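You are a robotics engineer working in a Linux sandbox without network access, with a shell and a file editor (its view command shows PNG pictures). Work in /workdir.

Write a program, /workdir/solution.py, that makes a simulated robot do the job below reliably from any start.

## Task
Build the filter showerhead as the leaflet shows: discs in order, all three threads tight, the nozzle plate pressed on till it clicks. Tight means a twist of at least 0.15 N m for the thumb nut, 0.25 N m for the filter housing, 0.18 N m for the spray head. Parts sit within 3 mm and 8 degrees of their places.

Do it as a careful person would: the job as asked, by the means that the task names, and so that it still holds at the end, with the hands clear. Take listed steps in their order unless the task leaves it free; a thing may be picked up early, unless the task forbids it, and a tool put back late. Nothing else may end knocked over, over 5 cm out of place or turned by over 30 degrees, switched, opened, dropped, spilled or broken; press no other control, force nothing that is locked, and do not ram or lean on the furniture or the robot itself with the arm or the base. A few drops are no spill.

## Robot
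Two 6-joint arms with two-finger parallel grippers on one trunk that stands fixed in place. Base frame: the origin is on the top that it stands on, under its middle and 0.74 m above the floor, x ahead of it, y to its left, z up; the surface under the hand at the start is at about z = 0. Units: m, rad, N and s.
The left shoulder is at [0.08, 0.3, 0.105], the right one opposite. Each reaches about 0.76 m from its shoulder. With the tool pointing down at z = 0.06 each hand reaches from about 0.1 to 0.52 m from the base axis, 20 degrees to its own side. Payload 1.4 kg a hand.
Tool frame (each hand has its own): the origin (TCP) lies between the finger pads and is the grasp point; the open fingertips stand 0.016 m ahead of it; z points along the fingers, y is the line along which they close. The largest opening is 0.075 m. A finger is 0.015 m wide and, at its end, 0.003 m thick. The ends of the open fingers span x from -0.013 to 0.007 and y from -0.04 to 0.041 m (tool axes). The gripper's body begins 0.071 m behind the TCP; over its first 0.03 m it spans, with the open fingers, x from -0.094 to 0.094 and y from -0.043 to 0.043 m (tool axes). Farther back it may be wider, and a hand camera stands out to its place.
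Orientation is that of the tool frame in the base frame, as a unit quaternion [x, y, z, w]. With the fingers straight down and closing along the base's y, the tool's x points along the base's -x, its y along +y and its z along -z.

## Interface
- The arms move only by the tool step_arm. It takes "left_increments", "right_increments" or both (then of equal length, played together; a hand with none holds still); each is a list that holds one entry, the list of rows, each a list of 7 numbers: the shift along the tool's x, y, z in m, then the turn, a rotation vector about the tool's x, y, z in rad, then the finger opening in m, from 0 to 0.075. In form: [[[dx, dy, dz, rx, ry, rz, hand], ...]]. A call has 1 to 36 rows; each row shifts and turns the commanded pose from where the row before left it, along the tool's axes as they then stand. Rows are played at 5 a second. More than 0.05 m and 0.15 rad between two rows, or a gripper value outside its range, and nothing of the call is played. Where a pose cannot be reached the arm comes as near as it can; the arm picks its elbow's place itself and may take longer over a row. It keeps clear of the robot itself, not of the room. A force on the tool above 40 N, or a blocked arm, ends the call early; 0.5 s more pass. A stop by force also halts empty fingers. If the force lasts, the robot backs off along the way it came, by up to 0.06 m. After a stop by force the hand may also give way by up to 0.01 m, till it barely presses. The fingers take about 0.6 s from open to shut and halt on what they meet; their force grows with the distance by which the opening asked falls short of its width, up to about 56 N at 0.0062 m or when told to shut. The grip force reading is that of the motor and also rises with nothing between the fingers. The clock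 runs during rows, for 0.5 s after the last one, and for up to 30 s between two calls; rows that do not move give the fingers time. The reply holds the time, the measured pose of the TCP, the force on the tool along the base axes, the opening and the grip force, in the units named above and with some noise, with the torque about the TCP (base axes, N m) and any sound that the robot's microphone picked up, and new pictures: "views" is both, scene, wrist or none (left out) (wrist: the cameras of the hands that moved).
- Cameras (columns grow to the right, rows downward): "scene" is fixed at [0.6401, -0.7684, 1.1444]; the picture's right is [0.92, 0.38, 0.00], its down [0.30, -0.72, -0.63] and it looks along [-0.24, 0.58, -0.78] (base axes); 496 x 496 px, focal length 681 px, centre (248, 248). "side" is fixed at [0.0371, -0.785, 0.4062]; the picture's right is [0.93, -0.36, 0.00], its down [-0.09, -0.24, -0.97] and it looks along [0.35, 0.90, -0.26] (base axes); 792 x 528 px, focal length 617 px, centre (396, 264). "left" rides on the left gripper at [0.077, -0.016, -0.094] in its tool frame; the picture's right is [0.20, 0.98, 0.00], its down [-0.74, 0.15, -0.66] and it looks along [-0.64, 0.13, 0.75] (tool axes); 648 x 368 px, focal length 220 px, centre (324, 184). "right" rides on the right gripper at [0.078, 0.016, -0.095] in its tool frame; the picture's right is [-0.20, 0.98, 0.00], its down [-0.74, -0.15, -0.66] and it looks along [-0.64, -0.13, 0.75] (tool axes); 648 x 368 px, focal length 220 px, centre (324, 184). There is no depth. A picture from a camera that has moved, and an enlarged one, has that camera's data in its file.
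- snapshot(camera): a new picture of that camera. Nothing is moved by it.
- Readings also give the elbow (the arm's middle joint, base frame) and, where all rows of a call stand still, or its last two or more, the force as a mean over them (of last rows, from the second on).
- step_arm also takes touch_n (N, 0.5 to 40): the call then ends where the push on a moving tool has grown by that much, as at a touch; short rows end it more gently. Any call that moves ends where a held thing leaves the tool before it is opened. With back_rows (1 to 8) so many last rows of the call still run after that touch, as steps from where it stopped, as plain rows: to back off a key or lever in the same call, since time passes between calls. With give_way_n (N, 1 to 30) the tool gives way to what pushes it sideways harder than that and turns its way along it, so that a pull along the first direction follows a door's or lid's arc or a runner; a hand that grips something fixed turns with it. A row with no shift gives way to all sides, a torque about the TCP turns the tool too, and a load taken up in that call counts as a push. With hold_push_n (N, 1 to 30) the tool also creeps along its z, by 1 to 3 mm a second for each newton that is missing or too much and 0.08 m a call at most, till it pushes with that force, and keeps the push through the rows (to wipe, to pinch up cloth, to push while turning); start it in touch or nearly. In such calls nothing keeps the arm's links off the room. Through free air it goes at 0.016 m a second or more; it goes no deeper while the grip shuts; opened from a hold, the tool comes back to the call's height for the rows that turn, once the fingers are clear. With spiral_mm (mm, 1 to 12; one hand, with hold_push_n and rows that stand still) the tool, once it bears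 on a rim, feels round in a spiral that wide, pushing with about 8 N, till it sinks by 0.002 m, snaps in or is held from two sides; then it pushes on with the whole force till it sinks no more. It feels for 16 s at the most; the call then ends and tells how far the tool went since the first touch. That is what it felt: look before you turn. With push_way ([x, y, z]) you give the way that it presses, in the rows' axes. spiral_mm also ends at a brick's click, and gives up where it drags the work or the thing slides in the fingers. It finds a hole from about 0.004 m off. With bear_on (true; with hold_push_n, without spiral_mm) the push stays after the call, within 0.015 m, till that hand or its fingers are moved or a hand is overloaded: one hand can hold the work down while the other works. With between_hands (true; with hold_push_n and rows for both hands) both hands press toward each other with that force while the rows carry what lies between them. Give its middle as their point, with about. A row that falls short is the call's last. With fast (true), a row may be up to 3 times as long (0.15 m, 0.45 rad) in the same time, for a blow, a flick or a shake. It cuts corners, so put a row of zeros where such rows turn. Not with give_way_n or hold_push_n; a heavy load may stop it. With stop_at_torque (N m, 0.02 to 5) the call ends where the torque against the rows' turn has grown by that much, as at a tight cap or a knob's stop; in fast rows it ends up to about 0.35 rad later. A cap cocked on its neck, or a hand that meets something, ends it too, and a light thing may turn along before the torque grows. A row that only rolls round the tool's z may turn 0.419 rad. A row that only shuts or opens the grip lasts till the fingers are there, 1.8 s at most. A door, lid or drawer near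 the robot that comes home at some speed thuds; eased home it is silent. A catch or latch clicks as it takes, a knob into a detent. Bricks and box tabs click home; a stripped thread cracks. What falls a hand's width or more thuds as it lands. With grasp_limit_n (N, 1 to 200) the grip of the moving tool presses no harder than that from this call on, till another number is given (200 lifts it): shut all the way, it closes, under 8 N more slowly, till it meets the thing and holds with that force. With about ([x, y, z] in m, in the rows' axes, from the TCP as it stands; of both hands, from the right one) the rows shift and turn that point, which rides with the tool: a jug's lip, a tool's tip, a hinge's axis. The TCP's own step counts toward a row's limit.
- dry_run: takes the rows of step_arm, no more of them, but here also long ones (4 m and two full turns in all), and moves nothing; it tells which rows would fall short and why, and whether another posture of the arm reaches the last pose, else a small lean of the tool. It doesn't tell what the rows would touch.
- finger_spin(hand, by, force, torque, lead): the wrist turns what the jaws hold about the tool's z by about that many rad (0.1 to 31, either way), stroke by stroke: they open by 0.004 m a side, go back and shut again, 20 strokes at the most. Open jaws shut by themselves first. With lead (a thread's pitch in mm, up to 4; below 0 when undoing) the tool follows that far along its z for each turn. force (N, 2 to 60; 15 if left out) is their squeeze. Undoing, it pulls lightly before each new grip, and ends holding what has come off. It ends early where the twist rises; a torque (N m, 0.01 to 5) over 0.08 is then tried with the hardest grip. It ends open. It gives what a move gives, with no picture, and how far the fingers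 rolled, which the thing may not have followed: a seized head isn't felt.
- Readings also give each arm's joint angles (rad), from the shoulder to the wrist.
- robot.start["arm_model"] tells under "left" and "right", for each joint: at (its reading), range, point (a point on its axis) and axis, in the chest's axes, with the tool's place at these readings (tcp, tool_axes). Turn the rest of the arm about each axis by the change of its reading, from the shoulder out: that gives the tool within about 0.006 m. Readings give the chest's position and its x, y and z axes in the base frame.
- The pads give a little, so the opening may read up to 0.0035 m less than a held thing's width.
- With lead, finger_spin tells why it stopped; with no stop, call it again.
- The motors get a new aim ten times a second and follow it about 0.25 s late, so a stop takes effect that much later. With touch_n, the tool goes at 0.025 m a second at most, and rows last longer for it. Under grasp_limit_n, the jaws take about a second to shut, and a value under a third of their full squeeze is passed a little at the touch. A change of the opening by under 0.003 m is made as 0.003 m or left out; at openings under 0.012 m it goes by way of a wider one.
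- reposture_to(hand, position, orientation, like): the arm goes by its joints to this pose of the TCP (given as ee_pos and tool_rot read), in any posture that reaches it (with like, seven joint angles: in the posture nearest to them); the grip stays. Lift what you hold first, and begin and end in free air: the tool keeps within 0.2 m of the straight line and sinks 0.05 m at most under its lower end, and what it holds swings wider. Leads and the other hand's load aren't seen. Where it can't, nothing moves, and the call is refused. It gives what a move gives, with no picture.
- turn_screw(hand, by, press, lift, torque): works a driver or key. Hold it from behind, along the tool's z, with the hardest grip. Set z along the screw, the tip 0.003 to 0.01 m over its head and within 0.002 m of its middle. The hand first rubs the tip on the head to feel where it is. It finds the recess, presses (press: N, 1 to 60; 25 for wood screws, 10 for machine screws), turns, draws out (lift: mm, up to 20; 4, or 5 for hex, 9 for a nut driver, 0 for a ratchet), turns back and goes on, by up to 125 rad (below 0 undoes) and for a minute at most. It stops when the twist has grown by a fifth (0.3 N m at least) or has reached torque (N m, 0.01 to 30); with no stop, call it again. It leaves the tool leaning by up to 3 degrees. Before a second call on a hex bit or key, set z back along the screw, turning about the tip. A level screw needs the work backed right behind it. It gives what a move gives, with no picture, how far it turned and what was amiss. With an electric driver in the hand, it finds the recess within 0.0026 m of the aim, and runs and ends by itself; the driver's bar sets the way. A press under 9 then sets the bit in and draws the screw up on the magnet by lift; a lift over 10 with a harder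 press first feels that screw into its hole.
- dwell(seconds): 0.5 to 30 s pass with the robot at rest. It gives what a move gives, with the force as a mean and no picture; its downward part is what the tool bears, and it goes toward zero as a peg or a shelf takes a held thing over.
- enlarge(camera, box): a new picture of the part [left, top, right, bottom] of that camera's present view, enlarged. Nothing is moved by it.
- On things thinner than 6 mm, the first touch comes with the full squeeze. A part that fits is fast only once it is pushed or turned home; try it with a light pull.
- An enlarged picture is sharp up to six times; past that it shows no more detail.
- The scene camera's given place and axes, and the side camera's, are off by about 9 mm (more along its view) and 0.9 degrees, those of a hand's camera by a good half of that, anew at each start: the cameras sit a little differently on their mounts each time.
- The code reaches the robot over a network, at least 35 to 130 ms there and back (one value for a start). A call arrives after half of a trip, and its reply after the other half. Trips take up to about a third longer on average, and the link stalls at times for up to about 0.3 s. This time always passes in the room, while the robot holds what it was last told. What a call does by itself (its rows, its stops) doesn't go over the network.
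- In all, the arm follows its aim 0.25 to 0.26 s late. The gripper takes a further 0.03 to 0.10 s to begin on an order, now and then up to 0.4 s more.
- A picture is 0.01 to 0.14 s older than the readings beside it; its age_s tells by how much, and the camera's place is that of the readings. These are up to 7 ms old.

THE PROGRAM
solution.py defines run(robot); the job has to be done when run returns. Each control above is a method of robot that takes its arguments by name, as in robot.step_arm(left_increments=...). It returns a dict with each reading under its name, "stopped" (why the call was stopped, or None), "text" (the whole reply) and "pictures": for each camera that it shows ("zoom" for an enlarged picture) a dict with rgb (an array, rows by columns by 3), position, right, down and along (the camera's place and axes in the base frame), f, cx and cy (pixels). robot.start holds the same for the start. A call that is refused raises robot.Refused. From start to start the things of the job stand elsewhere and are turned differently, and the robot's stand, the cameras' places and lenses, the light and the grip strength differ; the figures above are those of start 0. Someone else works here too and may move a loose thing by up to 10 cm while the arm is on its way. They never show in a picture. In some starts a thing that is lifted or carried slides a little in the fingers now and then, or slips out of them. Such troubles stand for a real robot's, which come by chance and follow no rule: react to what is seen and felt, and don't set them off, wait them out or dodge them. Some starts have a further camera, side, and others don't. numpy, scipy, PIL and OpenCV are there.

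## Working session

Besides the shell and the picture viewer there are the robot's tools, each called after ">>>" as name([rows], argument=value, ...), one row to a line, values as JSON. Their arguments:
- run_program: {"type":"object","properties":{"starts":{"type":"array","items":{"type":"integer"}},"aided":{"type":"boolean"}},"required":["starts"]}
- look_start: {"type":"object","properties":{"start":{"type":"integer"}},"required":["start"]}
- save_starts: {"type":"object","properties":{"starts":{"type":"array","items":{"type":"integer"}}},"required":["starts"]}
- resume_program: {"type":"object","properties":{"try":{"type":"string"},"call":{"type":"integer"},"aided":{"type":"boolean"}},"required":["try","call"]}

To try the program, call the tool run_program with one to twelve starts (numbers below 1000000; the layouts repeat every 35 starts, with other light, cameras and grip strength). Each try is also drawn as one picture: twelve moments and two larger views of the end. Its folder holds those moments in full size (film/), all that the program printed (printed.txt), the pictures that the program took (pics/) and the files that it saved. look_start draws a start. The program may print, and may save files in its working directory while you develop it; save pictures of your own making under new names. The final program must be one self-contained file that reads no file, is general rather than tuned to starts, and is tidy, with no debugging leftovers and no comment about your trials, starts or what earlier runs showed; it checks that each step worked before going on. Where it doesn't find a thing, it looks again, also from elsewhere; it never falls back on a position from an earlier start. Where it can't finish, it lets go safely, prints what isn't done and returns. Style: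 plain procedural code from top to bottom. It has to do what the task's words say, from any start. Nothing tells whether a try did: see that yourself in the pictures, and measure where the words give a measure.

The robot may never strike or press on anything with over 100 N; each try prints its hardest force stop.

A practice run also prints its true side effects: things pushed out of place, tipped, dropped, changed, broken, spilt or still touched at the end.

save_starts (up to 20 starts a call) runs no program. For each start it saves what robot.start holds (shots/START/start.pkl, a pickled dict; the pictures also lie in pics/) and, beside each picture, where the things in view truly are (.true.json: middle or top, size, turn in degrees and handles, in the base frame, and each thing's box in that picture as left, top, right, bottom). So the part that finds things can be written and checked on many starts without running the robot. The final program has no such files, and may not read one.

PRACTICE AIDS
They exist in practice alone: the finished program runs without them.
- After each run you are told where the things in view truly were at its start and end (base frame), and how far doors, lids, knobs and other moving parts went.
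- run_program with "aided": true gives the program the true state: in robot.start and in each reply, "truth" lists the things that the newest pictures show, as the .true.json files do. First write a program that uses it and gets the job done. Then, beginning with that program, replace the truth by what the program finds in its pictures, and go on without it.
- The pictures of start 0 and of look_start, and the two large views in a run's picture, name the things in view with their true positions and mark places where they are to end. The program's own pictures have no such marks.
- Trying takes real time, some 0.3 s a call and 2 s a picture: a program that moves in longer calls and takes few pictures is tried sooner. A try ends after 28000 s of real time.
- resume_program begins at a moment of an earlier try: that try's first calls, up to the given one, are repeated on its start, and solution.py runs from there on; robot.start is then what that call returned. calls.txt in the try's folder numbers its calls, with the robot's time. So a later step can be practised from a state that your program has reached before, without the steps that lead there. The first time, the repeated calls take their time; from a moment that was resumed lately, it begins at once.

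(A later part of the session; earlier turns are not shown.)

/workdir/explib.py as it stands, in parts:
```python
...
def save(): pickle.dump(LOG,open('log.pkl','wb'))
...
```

View /workdir/runs/109_start1330/film.png

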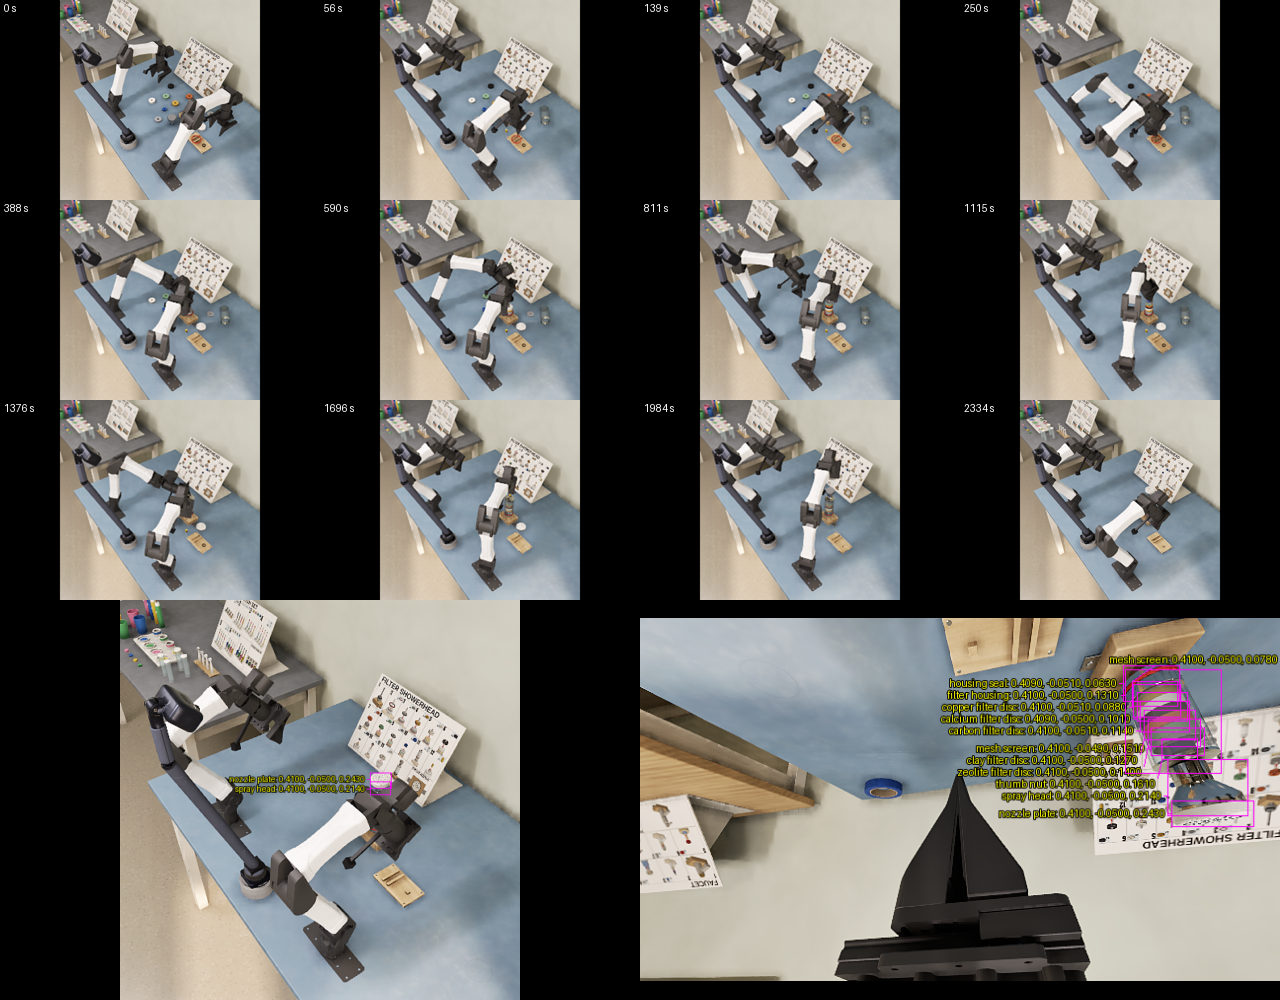

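```bash
cd /workdir && awk 'NR>=1170 && NR<=1325 {printf "%s:%s:%s  ", $1,$2,$4; if (NR%6==0) print ""}' runs/109_start1330/calls.txt; ls runs/109_start1330/pics | tail -50; grep -n "nozzle plate" solution.py | cut -c1-220; sed -n '/^def command/,/^def pose/p' solution.py; sed -n '/^def sink/,/^$/p' solution.py
```

```text
1170:1932.2:reposture_to  
1171:1933.0:reposture_to  1172:1934.2:step_arm  1173:1935.4:step_arm  1174:1936.6:step_arm  1175:1937.8:step_arm  1176:1939.0:step_arm  
1177:1940.2:step_arm  1178:1941.3:step_arm  1179:1942.5:step_arm  1180:1943.5:step_arm  1181:1944.7:step_arm  1182:1945.9:step_arm  
1183:1947.5:step_arm  1184:1953.1:step_arm  1185:1955.6:step_arm  1186:1955.7:enlarge  1187:1958.3:step_arm  1188:1959.3:step_arm  
1189:1963.3:step_arm  1190:1963.4:enlarge  1191:1965.0:step_arm  1192:1965.1:enlarge  1193:1966.8:step_arm  1194:1967.5:step_arm  
1195:1968.3:step_arm  1196:1969.1:step_arm  1197:1969.9:step_arm  1198:1970.8:step_arm  1199:1973.0:step_arm  1200:1974.2:step_arm  
1201:1976.2:step_arm  1202:1984.1:step_arm  1203:1985.5:step_arm  1204:1988.3:step_arm  1205:1989.3:step_arm  1206:1989.4:enlarge  
1207:1989.7:enlarge  1208:1991.4:step_arm  1209:1992.2:step_arm  1210:1993.0:step_arm  1211:1993.8:step_arm  1212:1994.6:step_arm  
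1213:1995.3:step_arm  1214:1996.2:step_arm  1215:1997.0:step_arm  1216:1997.8:step_arm  1217:1998.6:step_arm  1218:2002.0:step_arm  
1219:2003.3:step_arm  1220:2006.2:step_arm  1221:2007.5:step_arm  1222:2008.7:step_arm  1223:2010.3:step_arm  1224:2011.1:step_arm  
1225:2011.9:step_arm  1226:2012.7:step_arm  1227:2013.5:step_arm  1228:2014.3:step_arm  1229:2015.1:step_arm  1230:2015.8:step_arm  
1231:2016.6:step_arm  1232:2017.4:step_arm  1233:2018.2:step_arm  1234:2019.0:step_arm  1235:2019.8:step_arm  1236:2020.5:step_arm  
1237:2021.9:step_arm  1238:2023.3:step_arm  1239:2024.7:step_arm  1240:2026.1:step_arm  1241:2027.5:step_arm  1242:2028.9:step_arm  
1243:2031.0:step_arm  1244:2032.7:step_arm  1245:2035.8:step_arm  1246:2038.4:step_arm  1247:2038.5:enlarge  1248:2041.1:step_arm  
1249:2043.7:step_arm  1250:2043.7:enlarge  1251:2046.4:step_arm  1252:2049.4:step_arm  1253:2049.5:enlarge  1254:2052.5:step_arm  
1255:2053.5:step_arm  1256:2056.7:step_arm  1257:2058.3:step_arm  1258:2059.1:step_arm  1259:2059.9:step_arm  1260:2060.7:step_arm  
1261:2061.4:step_arm  1262:2062.2:step_arm  1263:2063.0:step_arm  1264:2063.8:step_arm  1265:2064.6:step_arm  1266:2065.4:step_arm  
1267:2066.2:step_arm  1268:2066.9:step_arm  1269:2067.7:step_arm  1270:2068.5:step_arm  1271:2069.3:step_arm  1272:2070.7:step_arm  
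1273:2072.1:step_arm  1274:2073.7:step_arm  1275:2075.1:step_arm  1276:2076.4:step_arm  1277:2077.8:step_arm  1278:2079.2:step_arm  
1279:2080.6:step_arm  1280:2082.0:step_arm  1281:2083.4:step_arm  1282:2085.3:step_arm  1283:2086.1:reposture_to  1284:2086.9:reposture_to  
1285:2088.2:step_arm  1286:2091.4:step_arm  1287:2093.9:step_arm  1288:2094.0:enlarge  1289:2096.6:step_arm  1290:2099.4:step_arm  
1291:2099.5:enlarge  1292:2102.5:step_arm  1293:2103.5:step_arm  1294:2106.7:step_arm  1295:2108.5:step_arm  1296:2109.3:step_arm  
1297:2110.1:step_arm  1298:2110.8:step_arm  1299:2111.6:step_arm  1300:2112.4:step_arm  1301:2113.2:step_arm  1302:2114.0:step_arm  
1303:2114.8:step_arm  1304:2115.6:step_arm  1305:2116.3:step_arm  1306:2117.1:step_arm  1307:2117.9:step_arm  1308:2118.7:step_arm  
1309:2120.1:step_arm  1310:2121.6:step_arm  1311:2122.9:step_arm  1312:2124.3:step_arm  1313:2125.7:step_arm  1314:2127.1:step_arm  
1315:2128.5:step_arm  1316:2129.9:step_arm  1317:2131.3:step_arm  1318:2132.6:step_arm  1319:2134.5:step_arm  1320:2135.3:reposture_to  
1321:2136.1:reposture_to  1322:2137.5:step_arm  1323:2140.7:step_arm  1324:2143.2:step_arm  1325:2143.3:enlarge  503_zoom.json
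503_zoom.png
532_zoom.json
532_zoom.png
536_zoom.json
536_zoom.png
540_zoom.json
540_zoom.png
543_zoom.json
543_zoom.png
556_zoom.json
556_zoom.png
557_zoom.json
557_zoom.png
559_zoom.json
559_zoom.png
560_zoom.json
560_zoom.png
583_zoom.json
583_zoom.png
587_zoom.json
587_zoom.png
591_zoom.json
591_zoom.png
619_zoom.json
619_zoom.png
625_zoom.json
625_zoom.png
639_zoom.json
639_zoom.png
640_zoom.json
640_zoom.png
643_zoom.json
643_zoom.png
644_zoom.json
644_zoom.png
839_zoom.json
839_zoom.png
843_zoom.json
843_zoom.png
848_zoom.json
848_zoom.png
877_zoom.json
877_zoom.png
879_zoom.json
879_zoom.png
895_zoom.json
895_zoom.png
896_zoom.json
896_zoom.png
1047:    "nozzle plate": ("plate", profile((0, 0, 0), (29, 0, 1), (29, 10.5, 1), (27, 12.5, 0), (0, 12.5, 0))),
1166:    spot_together(["board", "stand", *TOPS, "thumb nut", "spray head", "nozzle plate"], views)
1297:    "nozzle plate": fitting(245, 238.2, 236.7, 1.5, 1, 15, (42, 38, 34)),
1676:    if name != "nozzle plate":
1746:    if last or name in ("housing", "spray head", "nozzle plate"):
2154:    if name in THREADS or name == "nozzle plate":
def command(name, **arguments):
    reply = getattr(state["robot"], name)(**arguments)
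    if "left_ee_pos" in reply:
        state["reply"] = reply
    return reply


def rows_to(hand, p, axes, least=1):
    """Rows that take the commanded pose to this one, rounded as the robot rounds them."""
    p0, axes0 = aim[hand]
    count = max(least, int(norm(p - p0) / 0.048) + 1, int(norm(rotvec(axes0.T @ axes)) / 0.145) + 1)
    rows = []
    for left in range(count, 0, -1):
        shift, spin = np.round((p - p0) @ axes0 / left, 4), np.round(rotvec(axes0.T @ axes) / left, 4)
        p0, axes0 = p0 + axes0 @ shift, axes0 @ rot(spin)
        rows.append([*shift.tolist(), *spin.tolist(), opening[hand]])
    aim[hand] = p0, axes0
    return rows


def still(hand, count):
    return [[0.0] * 6 + [opening[hand]]] * count


def rebase(hand):
    """Makes the commanded pose the measured one, so that it is known again."""
    aim[hand] = forward(hand, joints(hand))
    try:
        command("reposture_to", hand=hand, position=reading(hand, "ee_pos").tolist(),
                orientation=reading(hand, "tool_rot").tolist(), like=reading(hand, "joint angles").tolist())
    except state["robot"].Refused:
        pass


def send(hand, rows, **options):
    """Plays rows, as far as the arm keeps to them, and tells whether nothing stopped it."""
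    for first in range(0, len(rows), 36):
        reply = command("step_arm", **{f"{hand}_increments": [rows[first:first + 36]]}, **options)
        if reply["stopped"] or "out of reach" in reply["text"]:
            for each in SIDE:
                rebase(each)
            if len(load[hand]) and "left the tool" in reply["text"]:
                held["gone"] = True
                raise Trouble(f"the {held['name']} slipped out of the fingers")
            return not reply["stopped"]
    return True


def follow(hand, path, rest=0, push=0.0, **options):
    """Goes through these joint readings, one row each, leading every joint by its lag and bearing down with a push in N."""
    path = np.vstack([joints(hand), path])
    lead, rows = inverse(hand, *aim[hand]) - path[0], []
    for before, q, force in zip(path, path[1:], np.broadcast_to(push, len(path) - 1)):
        lead = np.clip(lead + 4 * (q - before), -LAG, LAG)
        rows += rows_to(hand, *forward(hand, q + lead - force * jacobian(hand, q)[:, 2] / STIFF))
    return send(hand, rows + still(hand, rest), **options)


def settle(hand, p, axes, tolerance=0.0005, tries=10):
    """Nudges the joints through their friction till the tool is at this pose; the last bit is left to the wrist."""
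    goal, weights = joints_for(hand, p, axes), np.array([1, 1, 0.4])
    if norm(p - pose(hand)[0]) > 0.004 or np.abs(goal - joints(hand)).max() > 0.04:
        glide(hand, p, axes, 0.004)
    for count in range(tries):
        q, (at, turned) = joints(hand), pose(hand)
        off, askew, allowed = (p - at) * weights, norm(rotvec(turned.T @ axes)), tolerance * (1 + count / tries)
        if norm(off) < allowed and askew < 0.02:
            return True
        wrist = jacobian(hand, q)[3:5, :3] * weights
        trim = np.linalg.lstsq(wrist.T, off, rcond=None)[0]
        miss = np.r_[0, 0, 0, trim, 0] if norm(off - trim @ wrist) < 0.8 * allowed and askew + norm(trim) < 0.02 else goal - q
        way = np.sign(miss) * (abs(miss) > 0.0007)
        lead = way * (np.maximum(way * (inverse(hand, *aim[hand]) - q), 0.7 * LAG) + abs(miss))
        if not send(hand, rows_to(hand, *forward(hand, q + np.clip(lead, -0.04, 0.04)), 3) + still(hand, 1)):
            break
    return False


def line(start, end, step):
    """Tool poses at even steps along a straight line."""
    spin = rotvec(start[1].T @ end[1])
    count = int(max(norm(end[0] - start[0]) / step, norm(spin) / (5 * step))) + 1
    part = np.arange(1, count + 1)[:, None] / count
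    return start[0] + part * (end[0] - start[0]), start[1] @ rot(part * spin)


def glide(hand, p, axes, step=0.012, **options):
    """Moves the tool along a straight line."""
    return follow(hand, joints_for(hand, *line(pose(hand), (p, axes), step)), **options)


def sink(hand, p, axes, depth=0.012):
    """Lowers the tool to a pose or onto what holds it up; over the last depth, each short move makes up for the one before."""
    left = np.clip(pose(hand)[0][2] - p[2] - 0.002, 0, depth)
    out = unit((p - foot(hand)) * [1, 1, 0])
    across = np.cross(UP, out)
    free, gaps = glide(hand, p + left * UP, axes, 0.003), []
    while free:
        off = p - pose(hand)[0]
        gaps.append(-off[2])
        if gaps[-1] < 0.0006 or (len(gaps) > 8 and gaps[-9] - gaps[-1] < 0.0015):
            break
        step = np.clip(min(left, gaps[-1]), 0.0008, 0.0015)
        left = min(left, gaps[-1]) - step
        shift = 0.6 * (off @ out) * out + (abs(off @ across) > 0.0005) * (off @ across) * across - step * UP
        free = send(hand, rows_to(hand, aim[hand][0] + shift, aim[hand][1]))


def fingers(hand, to, force=200, step=1.0):
    """Opens or shuts the fingers; given a step, they go by steps of at least that size and pause after each."""
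    gaps = np.linspace(width(hand), to, int(abs(to - width(hand)) / step) + 1)[1:-1].repeat(3)
    opening[hand] = round(float(to), 4)
    send(hand, [[0.0] * 6 + [round(gap, 4)] for gap in gaps.tolist()] + still(hand, 2), grasp_limit_n=force)


# ---------------------------------------------------------------- keeping clear of things

def hand_balls(hand, gap):
    """Balls (x, y, z, radius) that cover the fingers, the gripper and its camera, in tool axes."""
    balls = []
    for s in (1, -1):
        for z, xs, out, radius in ((0.011, (0.002, -0.008), 0.0, 0.005), (-0.005, (0.001, -0.018), 0.004, 0.007),
                                   (-0.025, (-0.002, -0.02, -0.035), 0.008, 0.01),
                                   (-0.048, (-0.005, -0.03, -0.055, -0.078, -0.095), 0.011, 0.014)):
            balls += [(x, s * (gap / 2 + out), z, radius) for x in xs]
        balls += [(0.002, s * (gap / 2 + out), z, radius) for out, z, radius
                  in ((0.003, 0.002, 0.006), (0.006, -0.014, 0.008), (0.013, -0.036, 0.01),
                      (0.019, -0.05, 0.011), (0.01, -0.064, 0.011))]
    balls += [(x, y, -0.076, 0.019) for x in (-0.012, -0.047, -0.083) for y in (-0.027, 0, 0.027)]
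    balls += [(-0.044, 0, z, 0.036) for z in (-0.1, -0.135, -0.17)]
    balls += [(x, -0.14 * SIDE[hand] * (x + 0.044), -0.105, radius)
              for x, radius in ((0, 0.013), (0.025, 0.013), (0.05, 0.013), (0.085, 0.016))]
    return np.array(balls)


def arm_balls(hand, q, gap, carried=()):
    """Middles and radii of balls that cover an arm (the first ten), its hand and what it carries."""
    points, frames = chain(hand, true_joints(hand, q, errors[hand]))
    knee = points[2] + frames[2] @ [-0.06, 0, 0.03]
    arm = [points[1] + part * (points[2] - points[1]) for part in (0.3, 0.55, 0.8, 1)]
    arm += [knee + part * (points[3] - knee) for part in (0, 0.25, 0.5, 0.75, 1)]
    arm.append(points[4] + frames[3] @ [-0.06, 0, 0])
    balls = np.vstack([hand_balls(hand, gap), *carried])
    middles = np.concatenate([np.stack(arm, -2), points[6][..., None, :] + balls[:, :3] @ np.swapaxes(frames[5], -1, -2)], -2)
    return foot(hand) + errors[hand][FOOT] + (middles - foot(hand)) @ rot(errors[hand][LEAN]).T, np.r_[[0.045] * 9, 0.04, balls[:, 3]]


def post(p, radius, top, half=(0, 0), yaw=0.0):
    """An obstacle: a rectangle on the table, widened by a radius, up to a height."""
    return p[0], p[1], radius, top, *half, np.cos(yaw), np.sin(yaw)


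def beside(points, posts):
    """How far points lie beside each post, seen from above."""
    x, y = points[..., None, 0] - posts[:, 0], points[..., None, 1] - posts[:, 1]
    along, across = abs(x * posts[:, 6] + y * posts[:, 7]) - posts[:, 4], abs(y * posts[:, 6] - x * posts[:, 7]) - posts[:, 5]
    return np.hypot(np.maximum(along, 0), np.maximum(across, 0)) + np.minimum(np.maximum(along, across), 0) - posts[:, 2]


def obstacles(*ignored):
    plates = [post(foot(hand) + errors[hand][FOOT], 0, 0.022, (0.038, 0.102)) for hand in SIDE] + [post(state["mast"][0], 0.052, 0.05)]
    return np.array(plates + [row for name, thing in things.items() if name not in ignored for row in thing["posts"]])


def rooms(hand, q, posts, gap, carried=(), floor=0.0):
    """The room between each ball of an arm and the floor, the posts and the robot; the fingertips may reach the floor.

    The arm must also be clear of the mast and the plates where its readings put it, or the robot will not go there."""
    middles, radii = arm_balls(hand, q, gap, carried)
    across = beside(middles, posts)
    above = middles[..., None, 2] - posts[:, 3]
    room = np.where((across > 0) & (above > 0), np.hypot(across, above), np.maximum(across, above)).min(-1)
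    room = np.minimum(room, middles[..., 2] - floor + 0.01 * (radii < 0.009))
    others, sizes = arm_balls(OTHER[hand], joints(OTHER[hand]), opening[OTHER[hand]], load[OTHER[hand]])
    fixed = np.vstack([np.c_[others, sizes + 0.012], state["mast"], [(*foot(OTHER[hand])[:2], z, 0.07) for z in (0.02, 0.09)]])
    room = np.minimum(room, (cdist(middles.reshape(-1, 3), fixed[:, :3]) - fixed[:, 3]).min(-1).reshape(room.shape))
    as_read, shunned = middles + (forward(hand, q)[0] - true_pose(hand, q)[0])[..., None, :], np.vstack([MAST, PLATES])
    room = np.minimum(room, (cdist(as_read.reshape(-1, 3), shunned[:, :3]) - shunned[:, 3]).min(-1).reshape(room.shape))
    own = np.concatenate([middles[..., :3, :], np.broadcast_to(foot(hand) - [[0, 0, 0.08], [0, 0, 0.01]], q.shape[:-1] + (2, 3))], -2)
    room[..., 10:] = np.minimum(room[..., 10:], norm(middles[..., 10:, None, :] - own[..., None, :, :]).min(-1) - 0.06)
    return room - radii, radii < 0.009


def clearance(hand, q, posts, floor=0.0):
    return rooms(hand, q, posts, opening[hand], load[hand], floor)[0].min(-1)


def awkwardness(hand, p, axes, posts, gap):
    """How near joint ends and obstacles come along runs of tool poses: 0 if far, over 3 if very near, infinite if they are met."""
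    q = joints_for(hand, p, np.broadcast_to(axes, p.shape + (3,)))
    ease = np.zeros(p.shape[:-2] + (3,))
    ease[..., 0] = slack(q).min(-1) / 0.25
    able = ease[..., 0] > 0.04
    if able.any():
        room, tips = rooms(hand, q[able], posts, gap)
        ease[able, 1:] = np.c_[room[..., ~tips].min((-1, -2)) / 0.02, room[..., tips].min((-1, -2)) / 0.008 + 0.2]
< truncated lines 279-1814 >
...red(poses):
        points = poses[:, None, :3] + body @ np.swapaxes(tipped(poses), 1, 2)
        cells = np.clip(project(view, points) // cell, 0, np.array(grid.shape[1::-1]) - 1).astype(int) @ [1, grid.shape[1]]
        cover = np.zeros((len(poses), len(like) + 1))
        np.put_along_axis(cover, np.where(norm(points - view["p"]) < depth[cells], cells, -1), 1, 1)
        buried = (points[..., 2] < top[2]) & (norm((points - top)[..., :2]) < np.where(points[..., 2] < seat, outer, inner - 0.001))
        return cover[:, :-1], buried.mean(1)

    def score(poses):
        parts = map(covered, np.array_split(poses, len(poses) // 100))
        return np.concatenate([cover @ (like - 0.35 * seen) * fine ** 2 / (4 * outer * height) - buried for cover, buried in parts])

    starts = [[*(tower_at(z + height / 2) + 0.7 * outer * norm(lean) * lean), *np.cross(UP, lean)]
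              for tilt in range(0, 1000, 130) for lean in hoop(tilt, 0, 1 + tilt // 30) for z in np.linspace(seat, top[2], 6)]
    best = improve(score, np.array(starts), [0.07 * outer, 0.07 * outer, 0.0015, 0.1, 0.1, 0], 300)[0]
    cover = covered(best[None])[0][0]
    return best, cover @ like / (cover @ seen + 5)


def ring_on_tower(hand, name):
    """A ring as a hand's camera shows it on the tower, and how far its highest side is over its seat; None if it is not there."""
    view = tower_view(hand, dict(things[name], p=tower_at(PARTS[name]["entry"])))
    middle, sure = ring_by_colour(view, name) if view else (None, 0)
    if sure < 0.55:
        return None
    axis, (outer, height) = tipped(middle)[:, 2], size_of(name)
    ring = dict(things[name], p=middle[:3] - axis * height / 2, axis=axis, play=(0.001, 0.001, 0.03))
    refine([ring], [view], (1.5, 1, 0.7))
    return dict(ring, high=ring["p"][2] + outer * norm(ring["axis"][:2]) - PARTS[name]["seat"])


def hover(hand, name, p, axes):
    """Holds the fingertips over a ring on the tower, and gives the ring as it is seen from there."""
    settle(hand, p + (PARTS[name]["entry"] + 0.008 + size_of(name)[0] / 2) * UP, axes, 0.0007, 3)
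    return ring_on_tower(hand, name)


def high_edge(ring, axes):
    """The way along the closing line to a ring's high side, and how far out that way and how high its inner top edge lies there."""
    out = axes[:, 1] * (1 if ring["axis"] @ axes[:, 1] < 0 else -1)
    edge = ring["p"] + size_of(ring["name"])[1] * ring["axis"] + ring["shape"][0, 0] * unit(out - (out @ ring["axis"]) * ring["axis"])
    return out, (edge - tower_at(0)) @ out, edge[2]


def hook(hand, ring, p, axes):
    """Reaches into a ring that hangs on the tower's top with one fingertip, and draws its high side out over the edge."""
    name, (out, far, high) = ring["name"], high_edge(ring, axes)
    level, half = PARTS[name]["entry"] + 0.001, RINGS[name][1] / 2
    start = max(far - 0.004 - (high - level) / 2, 0.0065 if name == "seal" else -0.01)
    settle(hand, p + (start - half) * out + (high + 0.009) * UP, axes, 0.0007, 3)
    sink(hand, p + (start - half) * out + level * UP, axes, 0.02)
    for far in np.pad(steps(start, ring["shape"][0, 0] - 0.0025, 0.002), (0, 3), "edge"):
        send(hand, rows_to(hand, aim[hand][0] + np.clip(far - half - (pose(hand)[0] - p) @ out, 0, 0.002) * out, aim[hand][1]))
    glide(hand, pose(hand)[0] - 0.003 * out, axes)


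def push_home(hand, ring, p, axes, force, shift):
    """Pushes a ring down with a fingertip on each side, and tells whether they got past the tower's top.

    Where its high side leans in over that top, they shift to meet it. In the end they open, so that nothing stays wedged between them."""
    name, (out, far, high) = ring["name"], high_edge(ring, axes)
    entry, top = PARTS[name]["entry"], PARTS[name]["seat"] + size_of(name)[1]
    p = p - (shift + np.clip(1.5 * (ring["shape"][0, 0] - far), 0, 0.0025) * (high > entry)) * out
    settle(hand, p + (max(high, entry) + 0.003) * UP, axes, 0.0004, 3)
    sink(hand, p + (top - 0.001) * UP, axes, 0.03)
    bear_down(hand, joints_for(hand, p + top * UP, axes), force)
    past = tips_height(hand) < entry - 0.003
    fingers(hand, opening[hand] + 0.007, step=0.0031)
    return past


def comb(name):
    """Works a ring down, each time at its highest side; tells whether it is then seen in its seat."""
    (_, gap, force), depth = RINGS[name], PARTS[name]["entry"] - PARTS[name]["seat"]
    overhang = 2 * KINDS[name][1][0, 0] - size_of(name)[0] + 0.0002
    wish, shift, idle, unseen, home = None, 0, 0, 0, False
    for count in range(14):
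        hand, heading, p, axes = tips_over(name, np.radians(50), gap, wish)
        ring = hover(hand, name, p, axes)
        if ring and (count or norm(ring["axis"][:2]) < 1.1 * abs(ring["axis"] @ axes[:, 1]) + 0.03):
            middle, ahead, before = p + (state["askew", hand] @ axes[:, 1]) * axes[:, 1], turn(2, heading)[:, 0], ring["high"]
            if before > depth + 0.0015 + 0.003 * (idle % 2) or high_edge(ring, axes)[1] < overhang:
                hook(hand, ring, middle, axes)
            else:
                middle = middle - (0.001 + np.clip(0.06 * ring["axis"] @ ahead, -0.003, 0.003)) * ahead
                shift += 0.001 if push_home(hand, ring, middle, axes, force + 3 * (idle > 1), shift) else -0.0012
            ring = hover(hand, name, p, axes)
            idle = (idle + 1) * (ring is not None and ring["high"] > before - 0.001)
            shift *= idle > 0 and -0.004 < shift < 0.0025
        rise(hand, clear_height(name) - tips_height(hand))
        unseen, wish = (unseen + 1) * (ring is None), heading + 1.2
        if ring and norm(ring["axis"][:2]) > 0.03:
            wish = np.arctan2(ring["axis"][1], ring["axis"][0]) + np.pi / 2
        home = ring is not None and ring["high"] < min(0.001 + 0.0005 * count, 0.003)
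        if home or unseen > 2:
            break
    return home


def press(name):
    """Presses on the middle of the plate with the shut fingertips; tells whether it clicked."""
    hand, _, p, axes = tips_over(name, np.radians(40), 0.0)
    top = PARTS[name]["lands"] + size_of(name)[1]
    sink(hand, p + (top - 0.002) * UP, axes)
    clicked = bear_down(hand, joints(hand), 36)
    rise(hand, 0.03)
    return clicked


def twist(hand):
    """The clockwise twist that a hand puts on the tower."""
    return reading(hand, "moment")[2] + np.cross(pose(hand)[0] - tower_at(0), reading(hand, "ft_force"))[2]


def heading_of(hand):
    return np.arctan2(*pose(hand)[1][1::-1, 2])


def widest_stroke(name):
    """The hand and tilt that turn a part farthest at one go, the heading at which to come down, and the stroke's first and last."""
    strokes = []
    for hand in SIDE:
        for rank, tilt in enumerate(PARTS[name]["tilts"]):
            cost, heading = best_at_tower(hand, name, tilt)
            turns = np.radians(np.arange(-120, 121, 5))
            p, axes = hold_pose(name, tower_at(PARTS[name]["seat"]), UP, heading + turns, tilt)
            free = awkwardness(hand, p[:, None], axes[:, None], around_tower(name), gap_for(name)) < 3
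            ends = np.r_[turns[~free | (slack(joints_for(hand, p, axes)) < 0.08)], turns[[0, -1]]]
            first, last = ends[ends >= 0].min() - 0.17, ends[ends <= 0].max() + 0.09
            strokes.append((cost + 0.1 * rank + last - first, hand, tilt, heading, heading + first, heading + last))
    if np.isinf(min(strokes)[0]):
        raise Trouble(f"neither hand can turn the {name}")
    return min(strokes)[1:]


def swing_round(hand, name, height, tilt, headings, **options):
    """Turns a hand about the tower through these headings; tells whether nothing stopped it."""
    return follow(hand, joints_for(hand, *hold_pose(name, tower_at(height), UP, np.array(headings), tilt)), **options)


def tighten(hand, name, height, tilt, last, tight):
    """Turns a snug part on by small steps, at most to the last heading; tells whether it took this twist."""
    twists = [0, 0]
    for heading in steps(heading_of(hand), last, 0.015)[:30]:
        swing_round(hand, name, height, tilt, [heading], rest=2)
        twists.append(twist(hand))
        if np.mean(twists[-3:]) >= tight or (len(twists) > 13 and max(twists[-4:]) < 0.6 * tight):
            break
    return np.mean(twists[-3:]) >= tight


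def screw(name):
    """Runs a part down its thread stroke by stroke, pushing for the first turn, and tightens it; tells whether the twist was reached."""
    hand, tilt, middle, first, last = widest_stroke(name)
    (asked, snug, gap, force), lands, heading, stops, done = THREADS[name], PARTS[name]["lands"], middle, 0, False
    height = np.clip(things[name]["p"][2], PARTS[name]["seat"], lands)
    travel(OTHER[hand], REST)
    fingers(hand, gap)
    travel(hand, joints_for(hand, *hold_pose(name, tower_at(clear_height(name)), UP, heading, tilt)))
    glide(hand, *hold_pose(name, tower_at(height + 0.002), UP, heading, tilt), 0.008)
    for _ in range(int(60 / (first - last))):
        start, push = middle if stops % 2 else first, 1.5 * (height > lands - 1.2 * PITCH)
        swing_round(hand, name, height + 0.001, tilt, steps(heading, start, 0.13))
        settle(hand, *hold_pose(name, tower_at(height), UP, start, tilt), 0.001, 5)
        gripped = grip(hand, name, force)
        free = not gripped or swing_round(hand, name, height, tilt, steps(start, last, 0.08), push=push, stop_at_torque=snug)
        done = not free and tighten(hand, name, height, tilt, last, asked + max(0.15 - 0.01 * stops, 0.11))
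        heading, stops = heading_of(hand), 0 if free else stops + 1
        height = max(PARTS[name]["seat"], height - PITCH * (start - heading) / (2 * np.pi))
        follow(hand, [joints(hand)] * 2)
        fingers(hand, gap if gripped else WIDE)
        if done or not gripped:
            break
    swing_round(hand, name, height + 0.002, tilt, steps(heading, middle, 0.13))
    rise(hand, clear_height(name) - height)
    return done


# ---------------------------------------------------------------- the job

def on_tower(name):
    """Guesses for a part on the tower, from its seat upward; its foot is left out, as the part below shows the same rim."""
    low, high = PARTS[name]["seat"], PARTS[name]["lands" if name in THREADS else "entry"]
    heights = np.linspace(low, high, int((high - low) / 0.008) + 2)
    return [{**things[name], "p": tower_at(height), "axis": UP, "from": 0.002} for height in heights[:5]]


def look_on_tower(name):
    """The part as a look at the tower from the side shows it, or None."""
    for hand in SIDE:
        travel(hand, REST)
    for hand in sorted(SIDE, key=lambda hand: norm(tower_at(0) - foot(hand))):
        if watch_tower(hand, PARTS[name]["seat"], bearing(hand, tower_at(0)) + np.pi / 2):
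            part = ring_on_tower(hand, name) if name in RINGS else seen_on_tower(on_tower(name), [hand], 6, 0.43)
            travel(hand, REST)
            if part is not None and part["p"][2] > PARTS[name]["seat"] - 0.003:
                return part
    return None


def seated(name, part):
    """Whether a part is seen upright in its seat; one camera tells its height better than its distance."""
    if part is None:
        return False
    off = (part["p"] - tower_at(PARTS[name]["seat"])) * [0.5, 0.5, 1]
    return norm(off) < (0.004 if name == "housing" else 0.003) and norm(part["axis"][:2]) < 0.12


def drive_home(name, hands):
    """Pushes, screws or presses a part into its seat, as it needs; tells whether it sits there."""
    if name in RINGS:
        return comb(name)
    if name in THREADS or name == "nozzle plate":
        return (screw if name in THREADS else press)(name) and seated(name, look_on_tower(name))
    return seated(name, seen_on_tower(on_tower(name), hands[-1:], 6, 0.43)) or seated(name, look_on_tower(name))


def empty_hands():
    """Lays down what a hand still holds, and takes both hands away."""
    for hand in SIDE:
        if len(load[hand]) and ("gone" in held or not holding(hand, held["name"])):
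            let_go(hand)
        elif len(load[hand]):
            off = in_hand(hand)["p"] - tower_at(clear_height(held["name"]))
            if norm(off[:2]) < 0.03 and off[2] < 0:
                rise(hand, -off[2])
            put_aside(hand)
    for hand in sorted(SIDE, key=lambda hand: norm(pose(hand)[0] - tower_at(0.15))):
        travel(hand, REST)


def recover(name):
    """Frees the hands after a mishap and finds out where a part is; tells whether it is on the tower."""
    for hand in SIDE:
        if len(load[hand]):
            note(dict(things[name], p=in_hand(hand)["p"] * [1, 1, 0]))
    empty_hands()
    part = norm((things[name]["p"] - tower_at(0))[:2]) < 0.05 and look_on_tower(name)
    if part:
        note(part)
    else:
        find_again(name, things[name]["p"])
    return bool(part)


def fit(name):
    """Puts a part on the tower and drives it home; after a mishap, it goes on from wherever the part then is."""
    for count in range(7):
        try:
            if drive_home(name, [] if count and recover(name) else put_on(name)):
                return
            print(f"The {name} does not sit in its place yet.")
        except Missing:
            raise
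        except Trouble as trouble:
            print(f"A mishap: {trouble}.")
    raise Trouble(f"the {name} could not be fitted")


def add_to_tower(name):
    seat = PARTS[name]["seat"]
    shape = KINDS[name][1] + [0, seat, 0]
    note(dict(things[name], p=tower_at(seat), axis=UP))
    things["stand"]["shape"] = np.vstack([things["stand"]["shape"], [0, shape[0, 1], 0], shape, [0, shape[-1, 1], 0]])
    built.append(name)


def assemble():
    for name in PARTS:
        if name not in built:
            fit(name)
            add_to_tower(name)


def run(robot):
    begin(robot)
    try:
        survey()
        assemble()
    except (Trouble, robot.Refused) as trouble:
        print(f"Stopped: {trouble}. Not done: {', '.join(name for name in PARTS if name not in built)}.")
    try:
        empty_hands()
    except (Trouble, robot.Refused) as trouble:
        print(f"The hands are not clear: {trouble}.")
def sink(hand, p, axes, depth=0.012):
    """Lowers the tool to a pose or onto what holds it up; over the last depth, each short move makes up for the one before."""
    left = np.clip(pose(hand)[0][2] - p[2] - 0.002, 0, depth)
    out = unit((p - foot(hand)) * [1, 1, 0])
    across = np.cross(UP, out)
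    free, gaps = glide(hand, p + left * UP, axes, 0.003), []
    while free:
        off = p - pose(hand)[0]
        gaps.append(-off[2])
        if gaps[-1] < 0.0006 or (len(gaps) > 8 and gaps[-9] - gaps[-1] < 0.0015):
            break
        step = np.clip(min(left, gaps[-1]), 0.0008, 0.0015)
        left = min(left, gaps[-1]) - step
        shift = 0.6 * (off @ out) * out + (abs(off @ across) > 0.0005) * (off @ across) * across - step * UP
        free = send(hand, rows_to(hand, aim[hand][0] + shift, aim[hand][1]))
```

```bash
cd /workdir && cat src/b_move.py; grep -h "pushed" runs/10[678]_*/printed.txt | grep -v "^$" | awk '$3 ~ /\[2[45]/' | cut -c1-220
```

```text
# ---------------------------------------------------------------- moving

def command(name, **arguments):
    reply = getattr(state["robot"], name)(**arguments)
    if "left_ee_pos" in reply:
        state["reply"] = reply
    return reply


def rows_to(hand, p, axes, least=1):
    """Rows that take the commanded pose to this one, rounded as the robot rounds them."""
    p0, axes0 = aim[hand]
    count = max(least, int(norm(p - p0) / 0.048) + 1, int(norm(rotvec(axes0.T @ axes)) / 0.145) + 1)
    rows = []
    for left in range(count, 0, -1):
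        shift, spin = np.round((p - p0) @ axes0 / left, 4), np.round(rotvec(axes0.T @ axes) / left, 4)
        p0, axes0 = p0 + axes0 @ shift, axes0 @ rot(spin)
        rows.append([*shift.tolist(), *spin.tolist(), opening[hand]])
    aim[hand] = p0, axes0
    return rows


def still(hand, count):
    return [[0.0] * 6 + [opening[hand]]] * count


def rebase(hand):
    """Makes the commanded pose the measured one, so that it is known again."""
    aim[hand] = forward(hand, joints(hand))
    try:
        command("reposture_to", hand=hand, position=reading(hand, "ee_pos").tolist(),
                orientation=reading(hand, "tool_rot").tolist(), like=reading(hand, "joint angles").tolist())
    except state["robot"].Refused:
        pass


def send(hand, rows, **options):
    """Plays rows, as far as the arm keeps to them, and tells whether nothing stopped it."""
    for first in range(0, len(rows), 36):
        reply = command("step_arm", **{f"{hand}_increments": [rows[first:first + 36]]}, **options)
        if reply["stopped"] or "out of reach" in reply["text"]:
            for each in SIDE:
                rebase(each)
            if len(load[hand]) and "left the tool" in reply["text"]:
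                held["gone"] = True
                raise Trouble(f"the {held['name']} slipped out of the fingers")
            return not reply["stopped"]
    return True


def follow(hand, path, rest=0, push=0.0, **options):
    """Goes through these joint readings, one row each, leading every joint by its lag and bearing down with a push in N."""
    path = np.vstack([joints(hand), path])
    lead, rows = inverse(hand, *aim[hand]) - path[0], []
    for before, q, force in zip(path, path[1:], np.broadcast_to(push, len(path) - 1)):
        lead = np.clip(lead + 4 * (q - before), -LAG, LAG)
        rows += rows_to(hand, *forward(hand, q + lead - force * jacobian(hand, q)[:, 2] / STIFF))
    return send(hand, rows + still(hand, rest), **options)


def settle(hand, p, axes, tolerance=0.0005, tries=10):
    """Nudges the joints through their friction till the tool is at this pose; the last bit is left to the wrist."""
    goal, weights = joints_for(hand, p, axes), np.array([1, 1, 0.4])
    if norm(p - pose(hand)[0]) > 0.004 or np.abs(goal - joints(hand)).max() > 0.04:
        glide(hand, p, axes, 0.004)
    for count in range(tries):
        q, (at, turned) = joints(hand), pose(hand)
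        off, askew, allowed = (p - at) * weights, norm(rotvec(turned.T @ axes)), tolerance * (1 + count / tries)
        if norm(off) < allowed and askew < 0.02:
            return True
        wrist = jacobian(hand, q)[3:5, :3] * weights
        trim = np.linalg.lstsq(wrist.T, off, rcond=None)[0]
        miss = np.r_[0, 0, 0, trim, 0] if norm(off - trim @ wrist) < 0.8 * allowed and askew + norm(trim) < 0.02 else goal - q
        way = np.sign(miss) * (abs(miss) > 0.0007)
        lead = way * (np.maximum(way * (inverse(hand, *aim[hand]) - q), 0.7 * LAG) + abs(miss))
        if not send(hand, rows_to(hand, *forward(hand, q + np.clip(lead, -0.04, 0.04)), 3) + still(hand, 1)):
            break
    return False


def line(start, end, step):
    """Tool poses at even steps along a straight line."""
    spin = rotvec(start[1].T @ end[1])
    count = int(max(norm(end[0] - start[0]) / step, norm(spin) / (5 * step))) + 1
    part = np.arange(1, count + 1)[:, None] / count
    return start[0] + part * (end[0] - start[0]), start[1] @ rot(part * spin)


def glide(hand, p, axes, step=0.012, **options):
    """Moves the tool along a straight line."""
    return follow(hand, joints_for(hand, *line(pose(hand), (p, axes), step)), **options)


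def sink(hand, p, axes, depth=0.012):
    """Lowers the tool to a pose or onto what holds it up; over the last depth, each short move makes up for the one before."""
    left = np.clip(pose(hand)[0][2] - p[2] - 0.002, 0, depth)
    out = unit((p - foot(hand)) * [1, 1, 0])
    across = np.cross(UP, out)
    free, gaps = glide(hand, p + left * UP, axes, 0.003), []
    while free:
        off = p - pose(hand)[0]
        gaps.append(-off[2])
        if gaps[-1] < 0.0006 or (len(gaps) > 8 and gaps[-9] - gaps[-1] < 0.0015):
            break
        step = np.clip(min(left, gaps[-1]), 0.0008, 0.0015)
        left = min(left, gaps[-1]) - step
        shift = 0.6 * (off @ out) * out + (abs(off @ across) > 0.0005) * (off @ across) * across - step * UP
        free = send(hand, rows_to(hand, aim[hand][0] + shift, aim[hand][1]))
    state["gaps"] = np.round(np.array(gaps) * 1000, 1)  # dev


def fingers(hand, to, force=200, step=1.0):
    """Opens or shuts the fingers; given a step, they go by steps of at least that size and pause after each."""
    gaps = np.linspace(width(hand), to, int(abs(to - width(hand)) / step) + 1)[1:-1].repeat(3)
    opening[hand] = round(float(to), 4)
    send(hand, [[0.0] * 6 + [round(gap, 4)] for gap in gaps.tolist()] + still(hand, 2), grasp_limit_n=force)
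```

```bash
cd /workdir && ls runs/109_start1330/pics | grep -E "^12[0-9][0-9]_.*png"; grep -rhoi "heard:[^'\"]\{0,60\}" runs/*/printed.txt | sort | uniq -c | sort -rn | head; python - <<'E'
from PIL import Image
import glob
fs=[f for f in sorted(glob.glob('runs/109_start1330/pics/12[4-9]?_zoom.png'))][:4]
print(fs)
ims=[Image.open(f).convert('RGB') for f in fs]
print([i.size for i in ims])
W=sum(int(i.width*400/i.height) for i in ims)
o=Image.new('RGB',(W,400));x=0
for i in ims:
    j=i.resize((int(i.width*400/i.height),400));o.paste(j,(x,0));x+=j.width
o.save('/tmp/v.png')
E
```

```text
1246_zoom.png
1250_zoom.png
1252_zoom.png
1267_zoom.png
1268_zoom.png
      3 heard: thud
      2 heard: snap
['runs/109_start1330/pics/1246_zoom.png', 'runs/109_start1330/pics/1250_zoom.png', 'runs/109_start1330/pics/1252_zoom.png', 'runs/109_start1330/pics/1267_zoom.png']
[(648, 368), (648, 368), (648, 368), (648, 368)]
```

View /tmp/v.png

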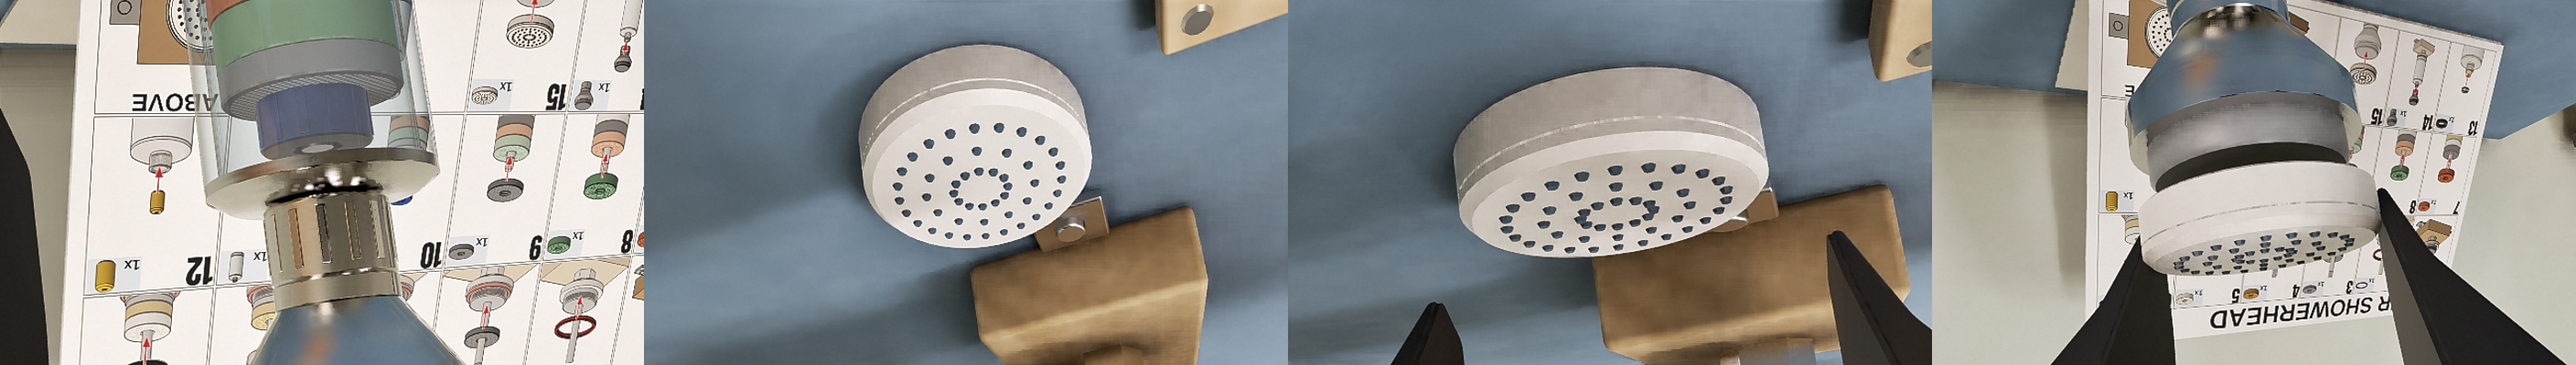

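```bash
cd /workdir && python - <<'E'
from PIL import Image
import glob,re
fs=sorted(glob.glob('runs/109_start1330/pics/1[3-9]??_zoom.png'))[:3]
print(fs)
ims=[Image.open(f).convert('RGB') for f in fs]
o=Image.new('RGB',(648*3,368));x=0
for i in ims:
    o.paste(i,(x,0));x+=i.width
o.save('/tmp/v.png')
E
grep -rh -i "heard: snap" runs/*/printed.txt | cut -c1-400 | head -2; grep -n "heard" src/*.py | cut -c1-160
```

```text
['runs/109_start1330/pics/1308_zoom.png', 'runs/109_start1330/pics/1311_zoom.png', 'runs/109_start1330/pics/1314_zoom.png']
  TEXT 1022 heard: snap
21 True n1022 p [401.1 -54.4 255.2] e [ -4  99  96 304  17  -3] F [ 0.5  1.2 18.5] M [ 0.07 -0.09 -0.01] w 0.0 g 14.5 [ -3.3  -1.6 238.4] ['heard: snap'] [(-130.0, 0.243)]
src/dev.py:13:        if ('sound' in l or 'heard' in l or 'reach' in l or 'commanded' in l) and not l.startswith('stopped'): say('  TEXT',state['n'],l[:200])
src/k_fit.py:141:    """Pushes down toward a posture ever harder, up to a force or a snap, and eases off; tells whether a snap was heard."""
src/k_fit.py:142:    heard, push = False, 0
src/k_fit.py:143:    while push < force and not heard:
src/k_fit.py:145:            return "heard:" in state["reply"]["text"]
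src/k_fit.py:146:        heard, push = "heard:" in state["reply"]["text"], push + 3
src/k_fit.py:150:    return heard
```

View /tmp/v.png

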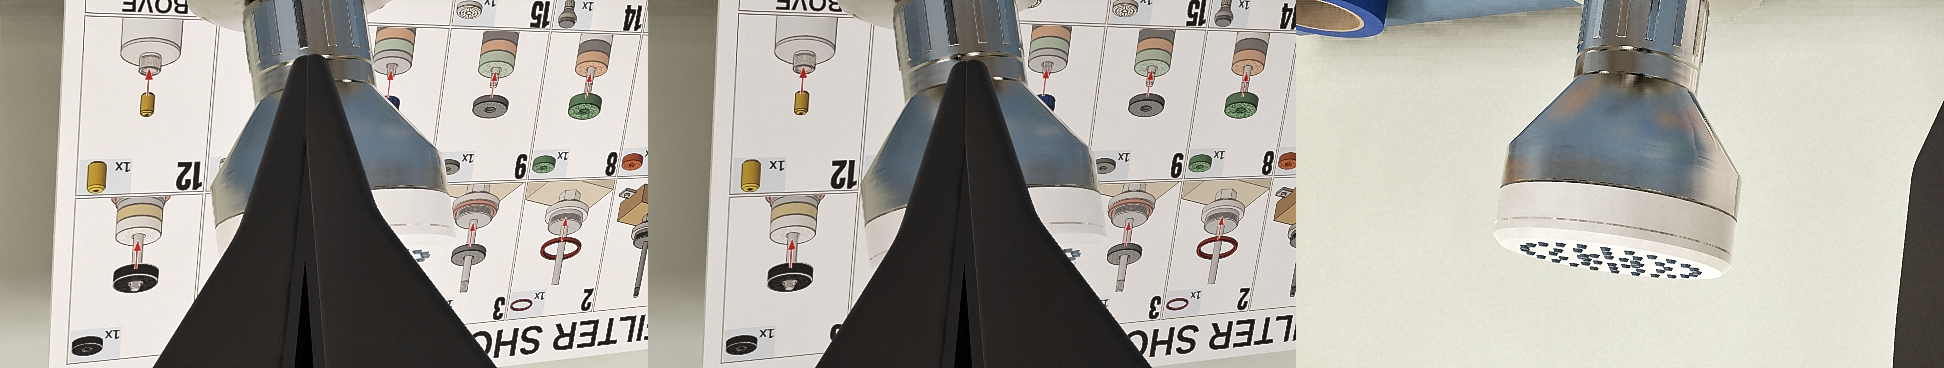

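```bash
cd /workdir && cp -r src src_ctx19 && grep -n "WIDE" src/[b-l]_*.py | cut -c1-190; sed -n '/^def look_at/,/^def [a-z_]*(/p' src/*.py | head -40; grep -n "look_on_tower\|watch_tower\|look_at(" src/[a-l]_*.py | cut -c1-170; sed -n '/^def begin/,/^$/p' src/*.py
```

```text
src/d_see.py:59:        errors[hand], opening[hand], load[hand] = USUAL.copy(), WIDE, ()
src/e_match.py:63:        own = np.column_stack(arm_balls(hand, view["q"], view["gap"]))[np.r_[:10, 10 + np.flatnonzero(hand_balls(hand, WIDE)[:, 2] > -0.09)]]
src/j_take.py:29:THREADS = {"thumb nut": (0.15, 0.22, 0.039, 200), "housing": (0.25, 0.28, WIDE, 30), "spray head": (0.18, 0.22, WIDE, 30)}
src/j_take.py:53:    return min(WIDE, span_of(name)[0] + (0.01 if name == "seal" else 0.016))
src/j_take.py:333:    fingers(taker, WIDE)
src/j_take.py:372:    fingers(hand, WIDE)
src/k_fit.py:348:        fingers(hand, gap if gripped else WIDE)
def look_at(hand, point, tilt, distance, swing, slant, more_posts=(), name=None):
    """Takes a hand's camera to where it sees a point, or a named thing there, about as asked; tells whether there is such a place.

    The swing is counted from the way the arm reaches out, the slant from the middle of the picture toward the fingers."""
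    wishes = np.stack(np.meshgrid(np.arange(-1.8, 1.81, 0.15), np.arange(-0.6, 0.61, 0.15), (1, 1.2, 1.45, 1.9)), -1).reshape(-1, 3)
    axes = tool_axes(bearing(hand, point) + swing + wishes[:, 0], tilt + wishes[:, 1])
    offset, camera = camera_at(hand, np.zeros(3), axes)
    eyes = point - unit(camera @ [0, slant, 1]) * distance * wishes[:, 2:]
    q = joints_for(hand, eyes - offset, axes)
    cost = norm(wishes * [1, 1.5, 1.5] - [0, 0, 1.5]) + (2 * out_of_sight(name, point, eyes) if name else 0)
    cost[(slack(q) < 0.08) | (clearance(hand, q, np.vstack([obstacles(), *more_posts]), 0.04) < 0.02)] = np.inf
    if np.isfinite(cost.min()):
        travel(hand, q[cost.argmin()])
    return np.isfinite(cost.min())


def looks_at_stand(height, looks, radius):
src/i_parts.py:185:def look_at(hand, point, tilt, distance, swing, slant, more_posts=(), name=None):
src/i_parts.py:206:            if look_at(hand, tower_at(height), *look, [post(tower_at(0), 0.03, 0.18)]):
src/j_take.py:459:            if len(views) < 2 and look_at(hand, place, 0.2, distance, swing, -0.25, [post(place, 0.04, 0.065)], name):
src/k_fit.py:5:def watch_tower(hand, height, heading):
src/k_fit.py:8:    return look_at(hand, tower_at(height), 0.7, 0.25, swing, 0, [post(tower_at(0), 0.085, 0.4)])
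src/k_fit.py:102:    hands = [hand, OTHER[hand]] if watch_tower(OTHER[hand], over, heading) else [hand]
src/l_run.py:12:def look_on_tower(name):
src/l_run.py:17:        if watch_tower(hand, PARTS[name]["seat"], bearing(hand, tower_at(0)) + np.pi / 2):
src/l_run.py:38:        return (screw if name in THREADS else press)(name) and seated(name, look_on_tower(name))
src/l_run.py:39:    return seated(name, seen_on_tower(on_tower(name), hands[-1:], 6, 0.43)) or seated(name, look_on_tower(name))
src/l_run.py:63:    part = norm((things[name]["p"] - tower_at(0))[:2]) < 0.05 and look_on_tower(name)
def begin(robot):
    """Takes in the robot's first readings."""
    state.update(robot=robot, reply=robot.start, mount={}, lens={}, mast=MAST)
    for hand in SIDE:
        errors[hand], opening[hand], load[hand] = USUAL.copy(), WIDE, ()
        aim[hand] = p, axes = forward(hand, joints(hand))
        picture = robot.start["pictures"][hand]
        state["mount"][hand] = (np.array(picture["position"]) - p) @ axes, axes.T @ camera_axes(picture)
        state["lens"][hand] = picture["f"], np.array(np.shape(picture["rgb"])[1::-1])
```

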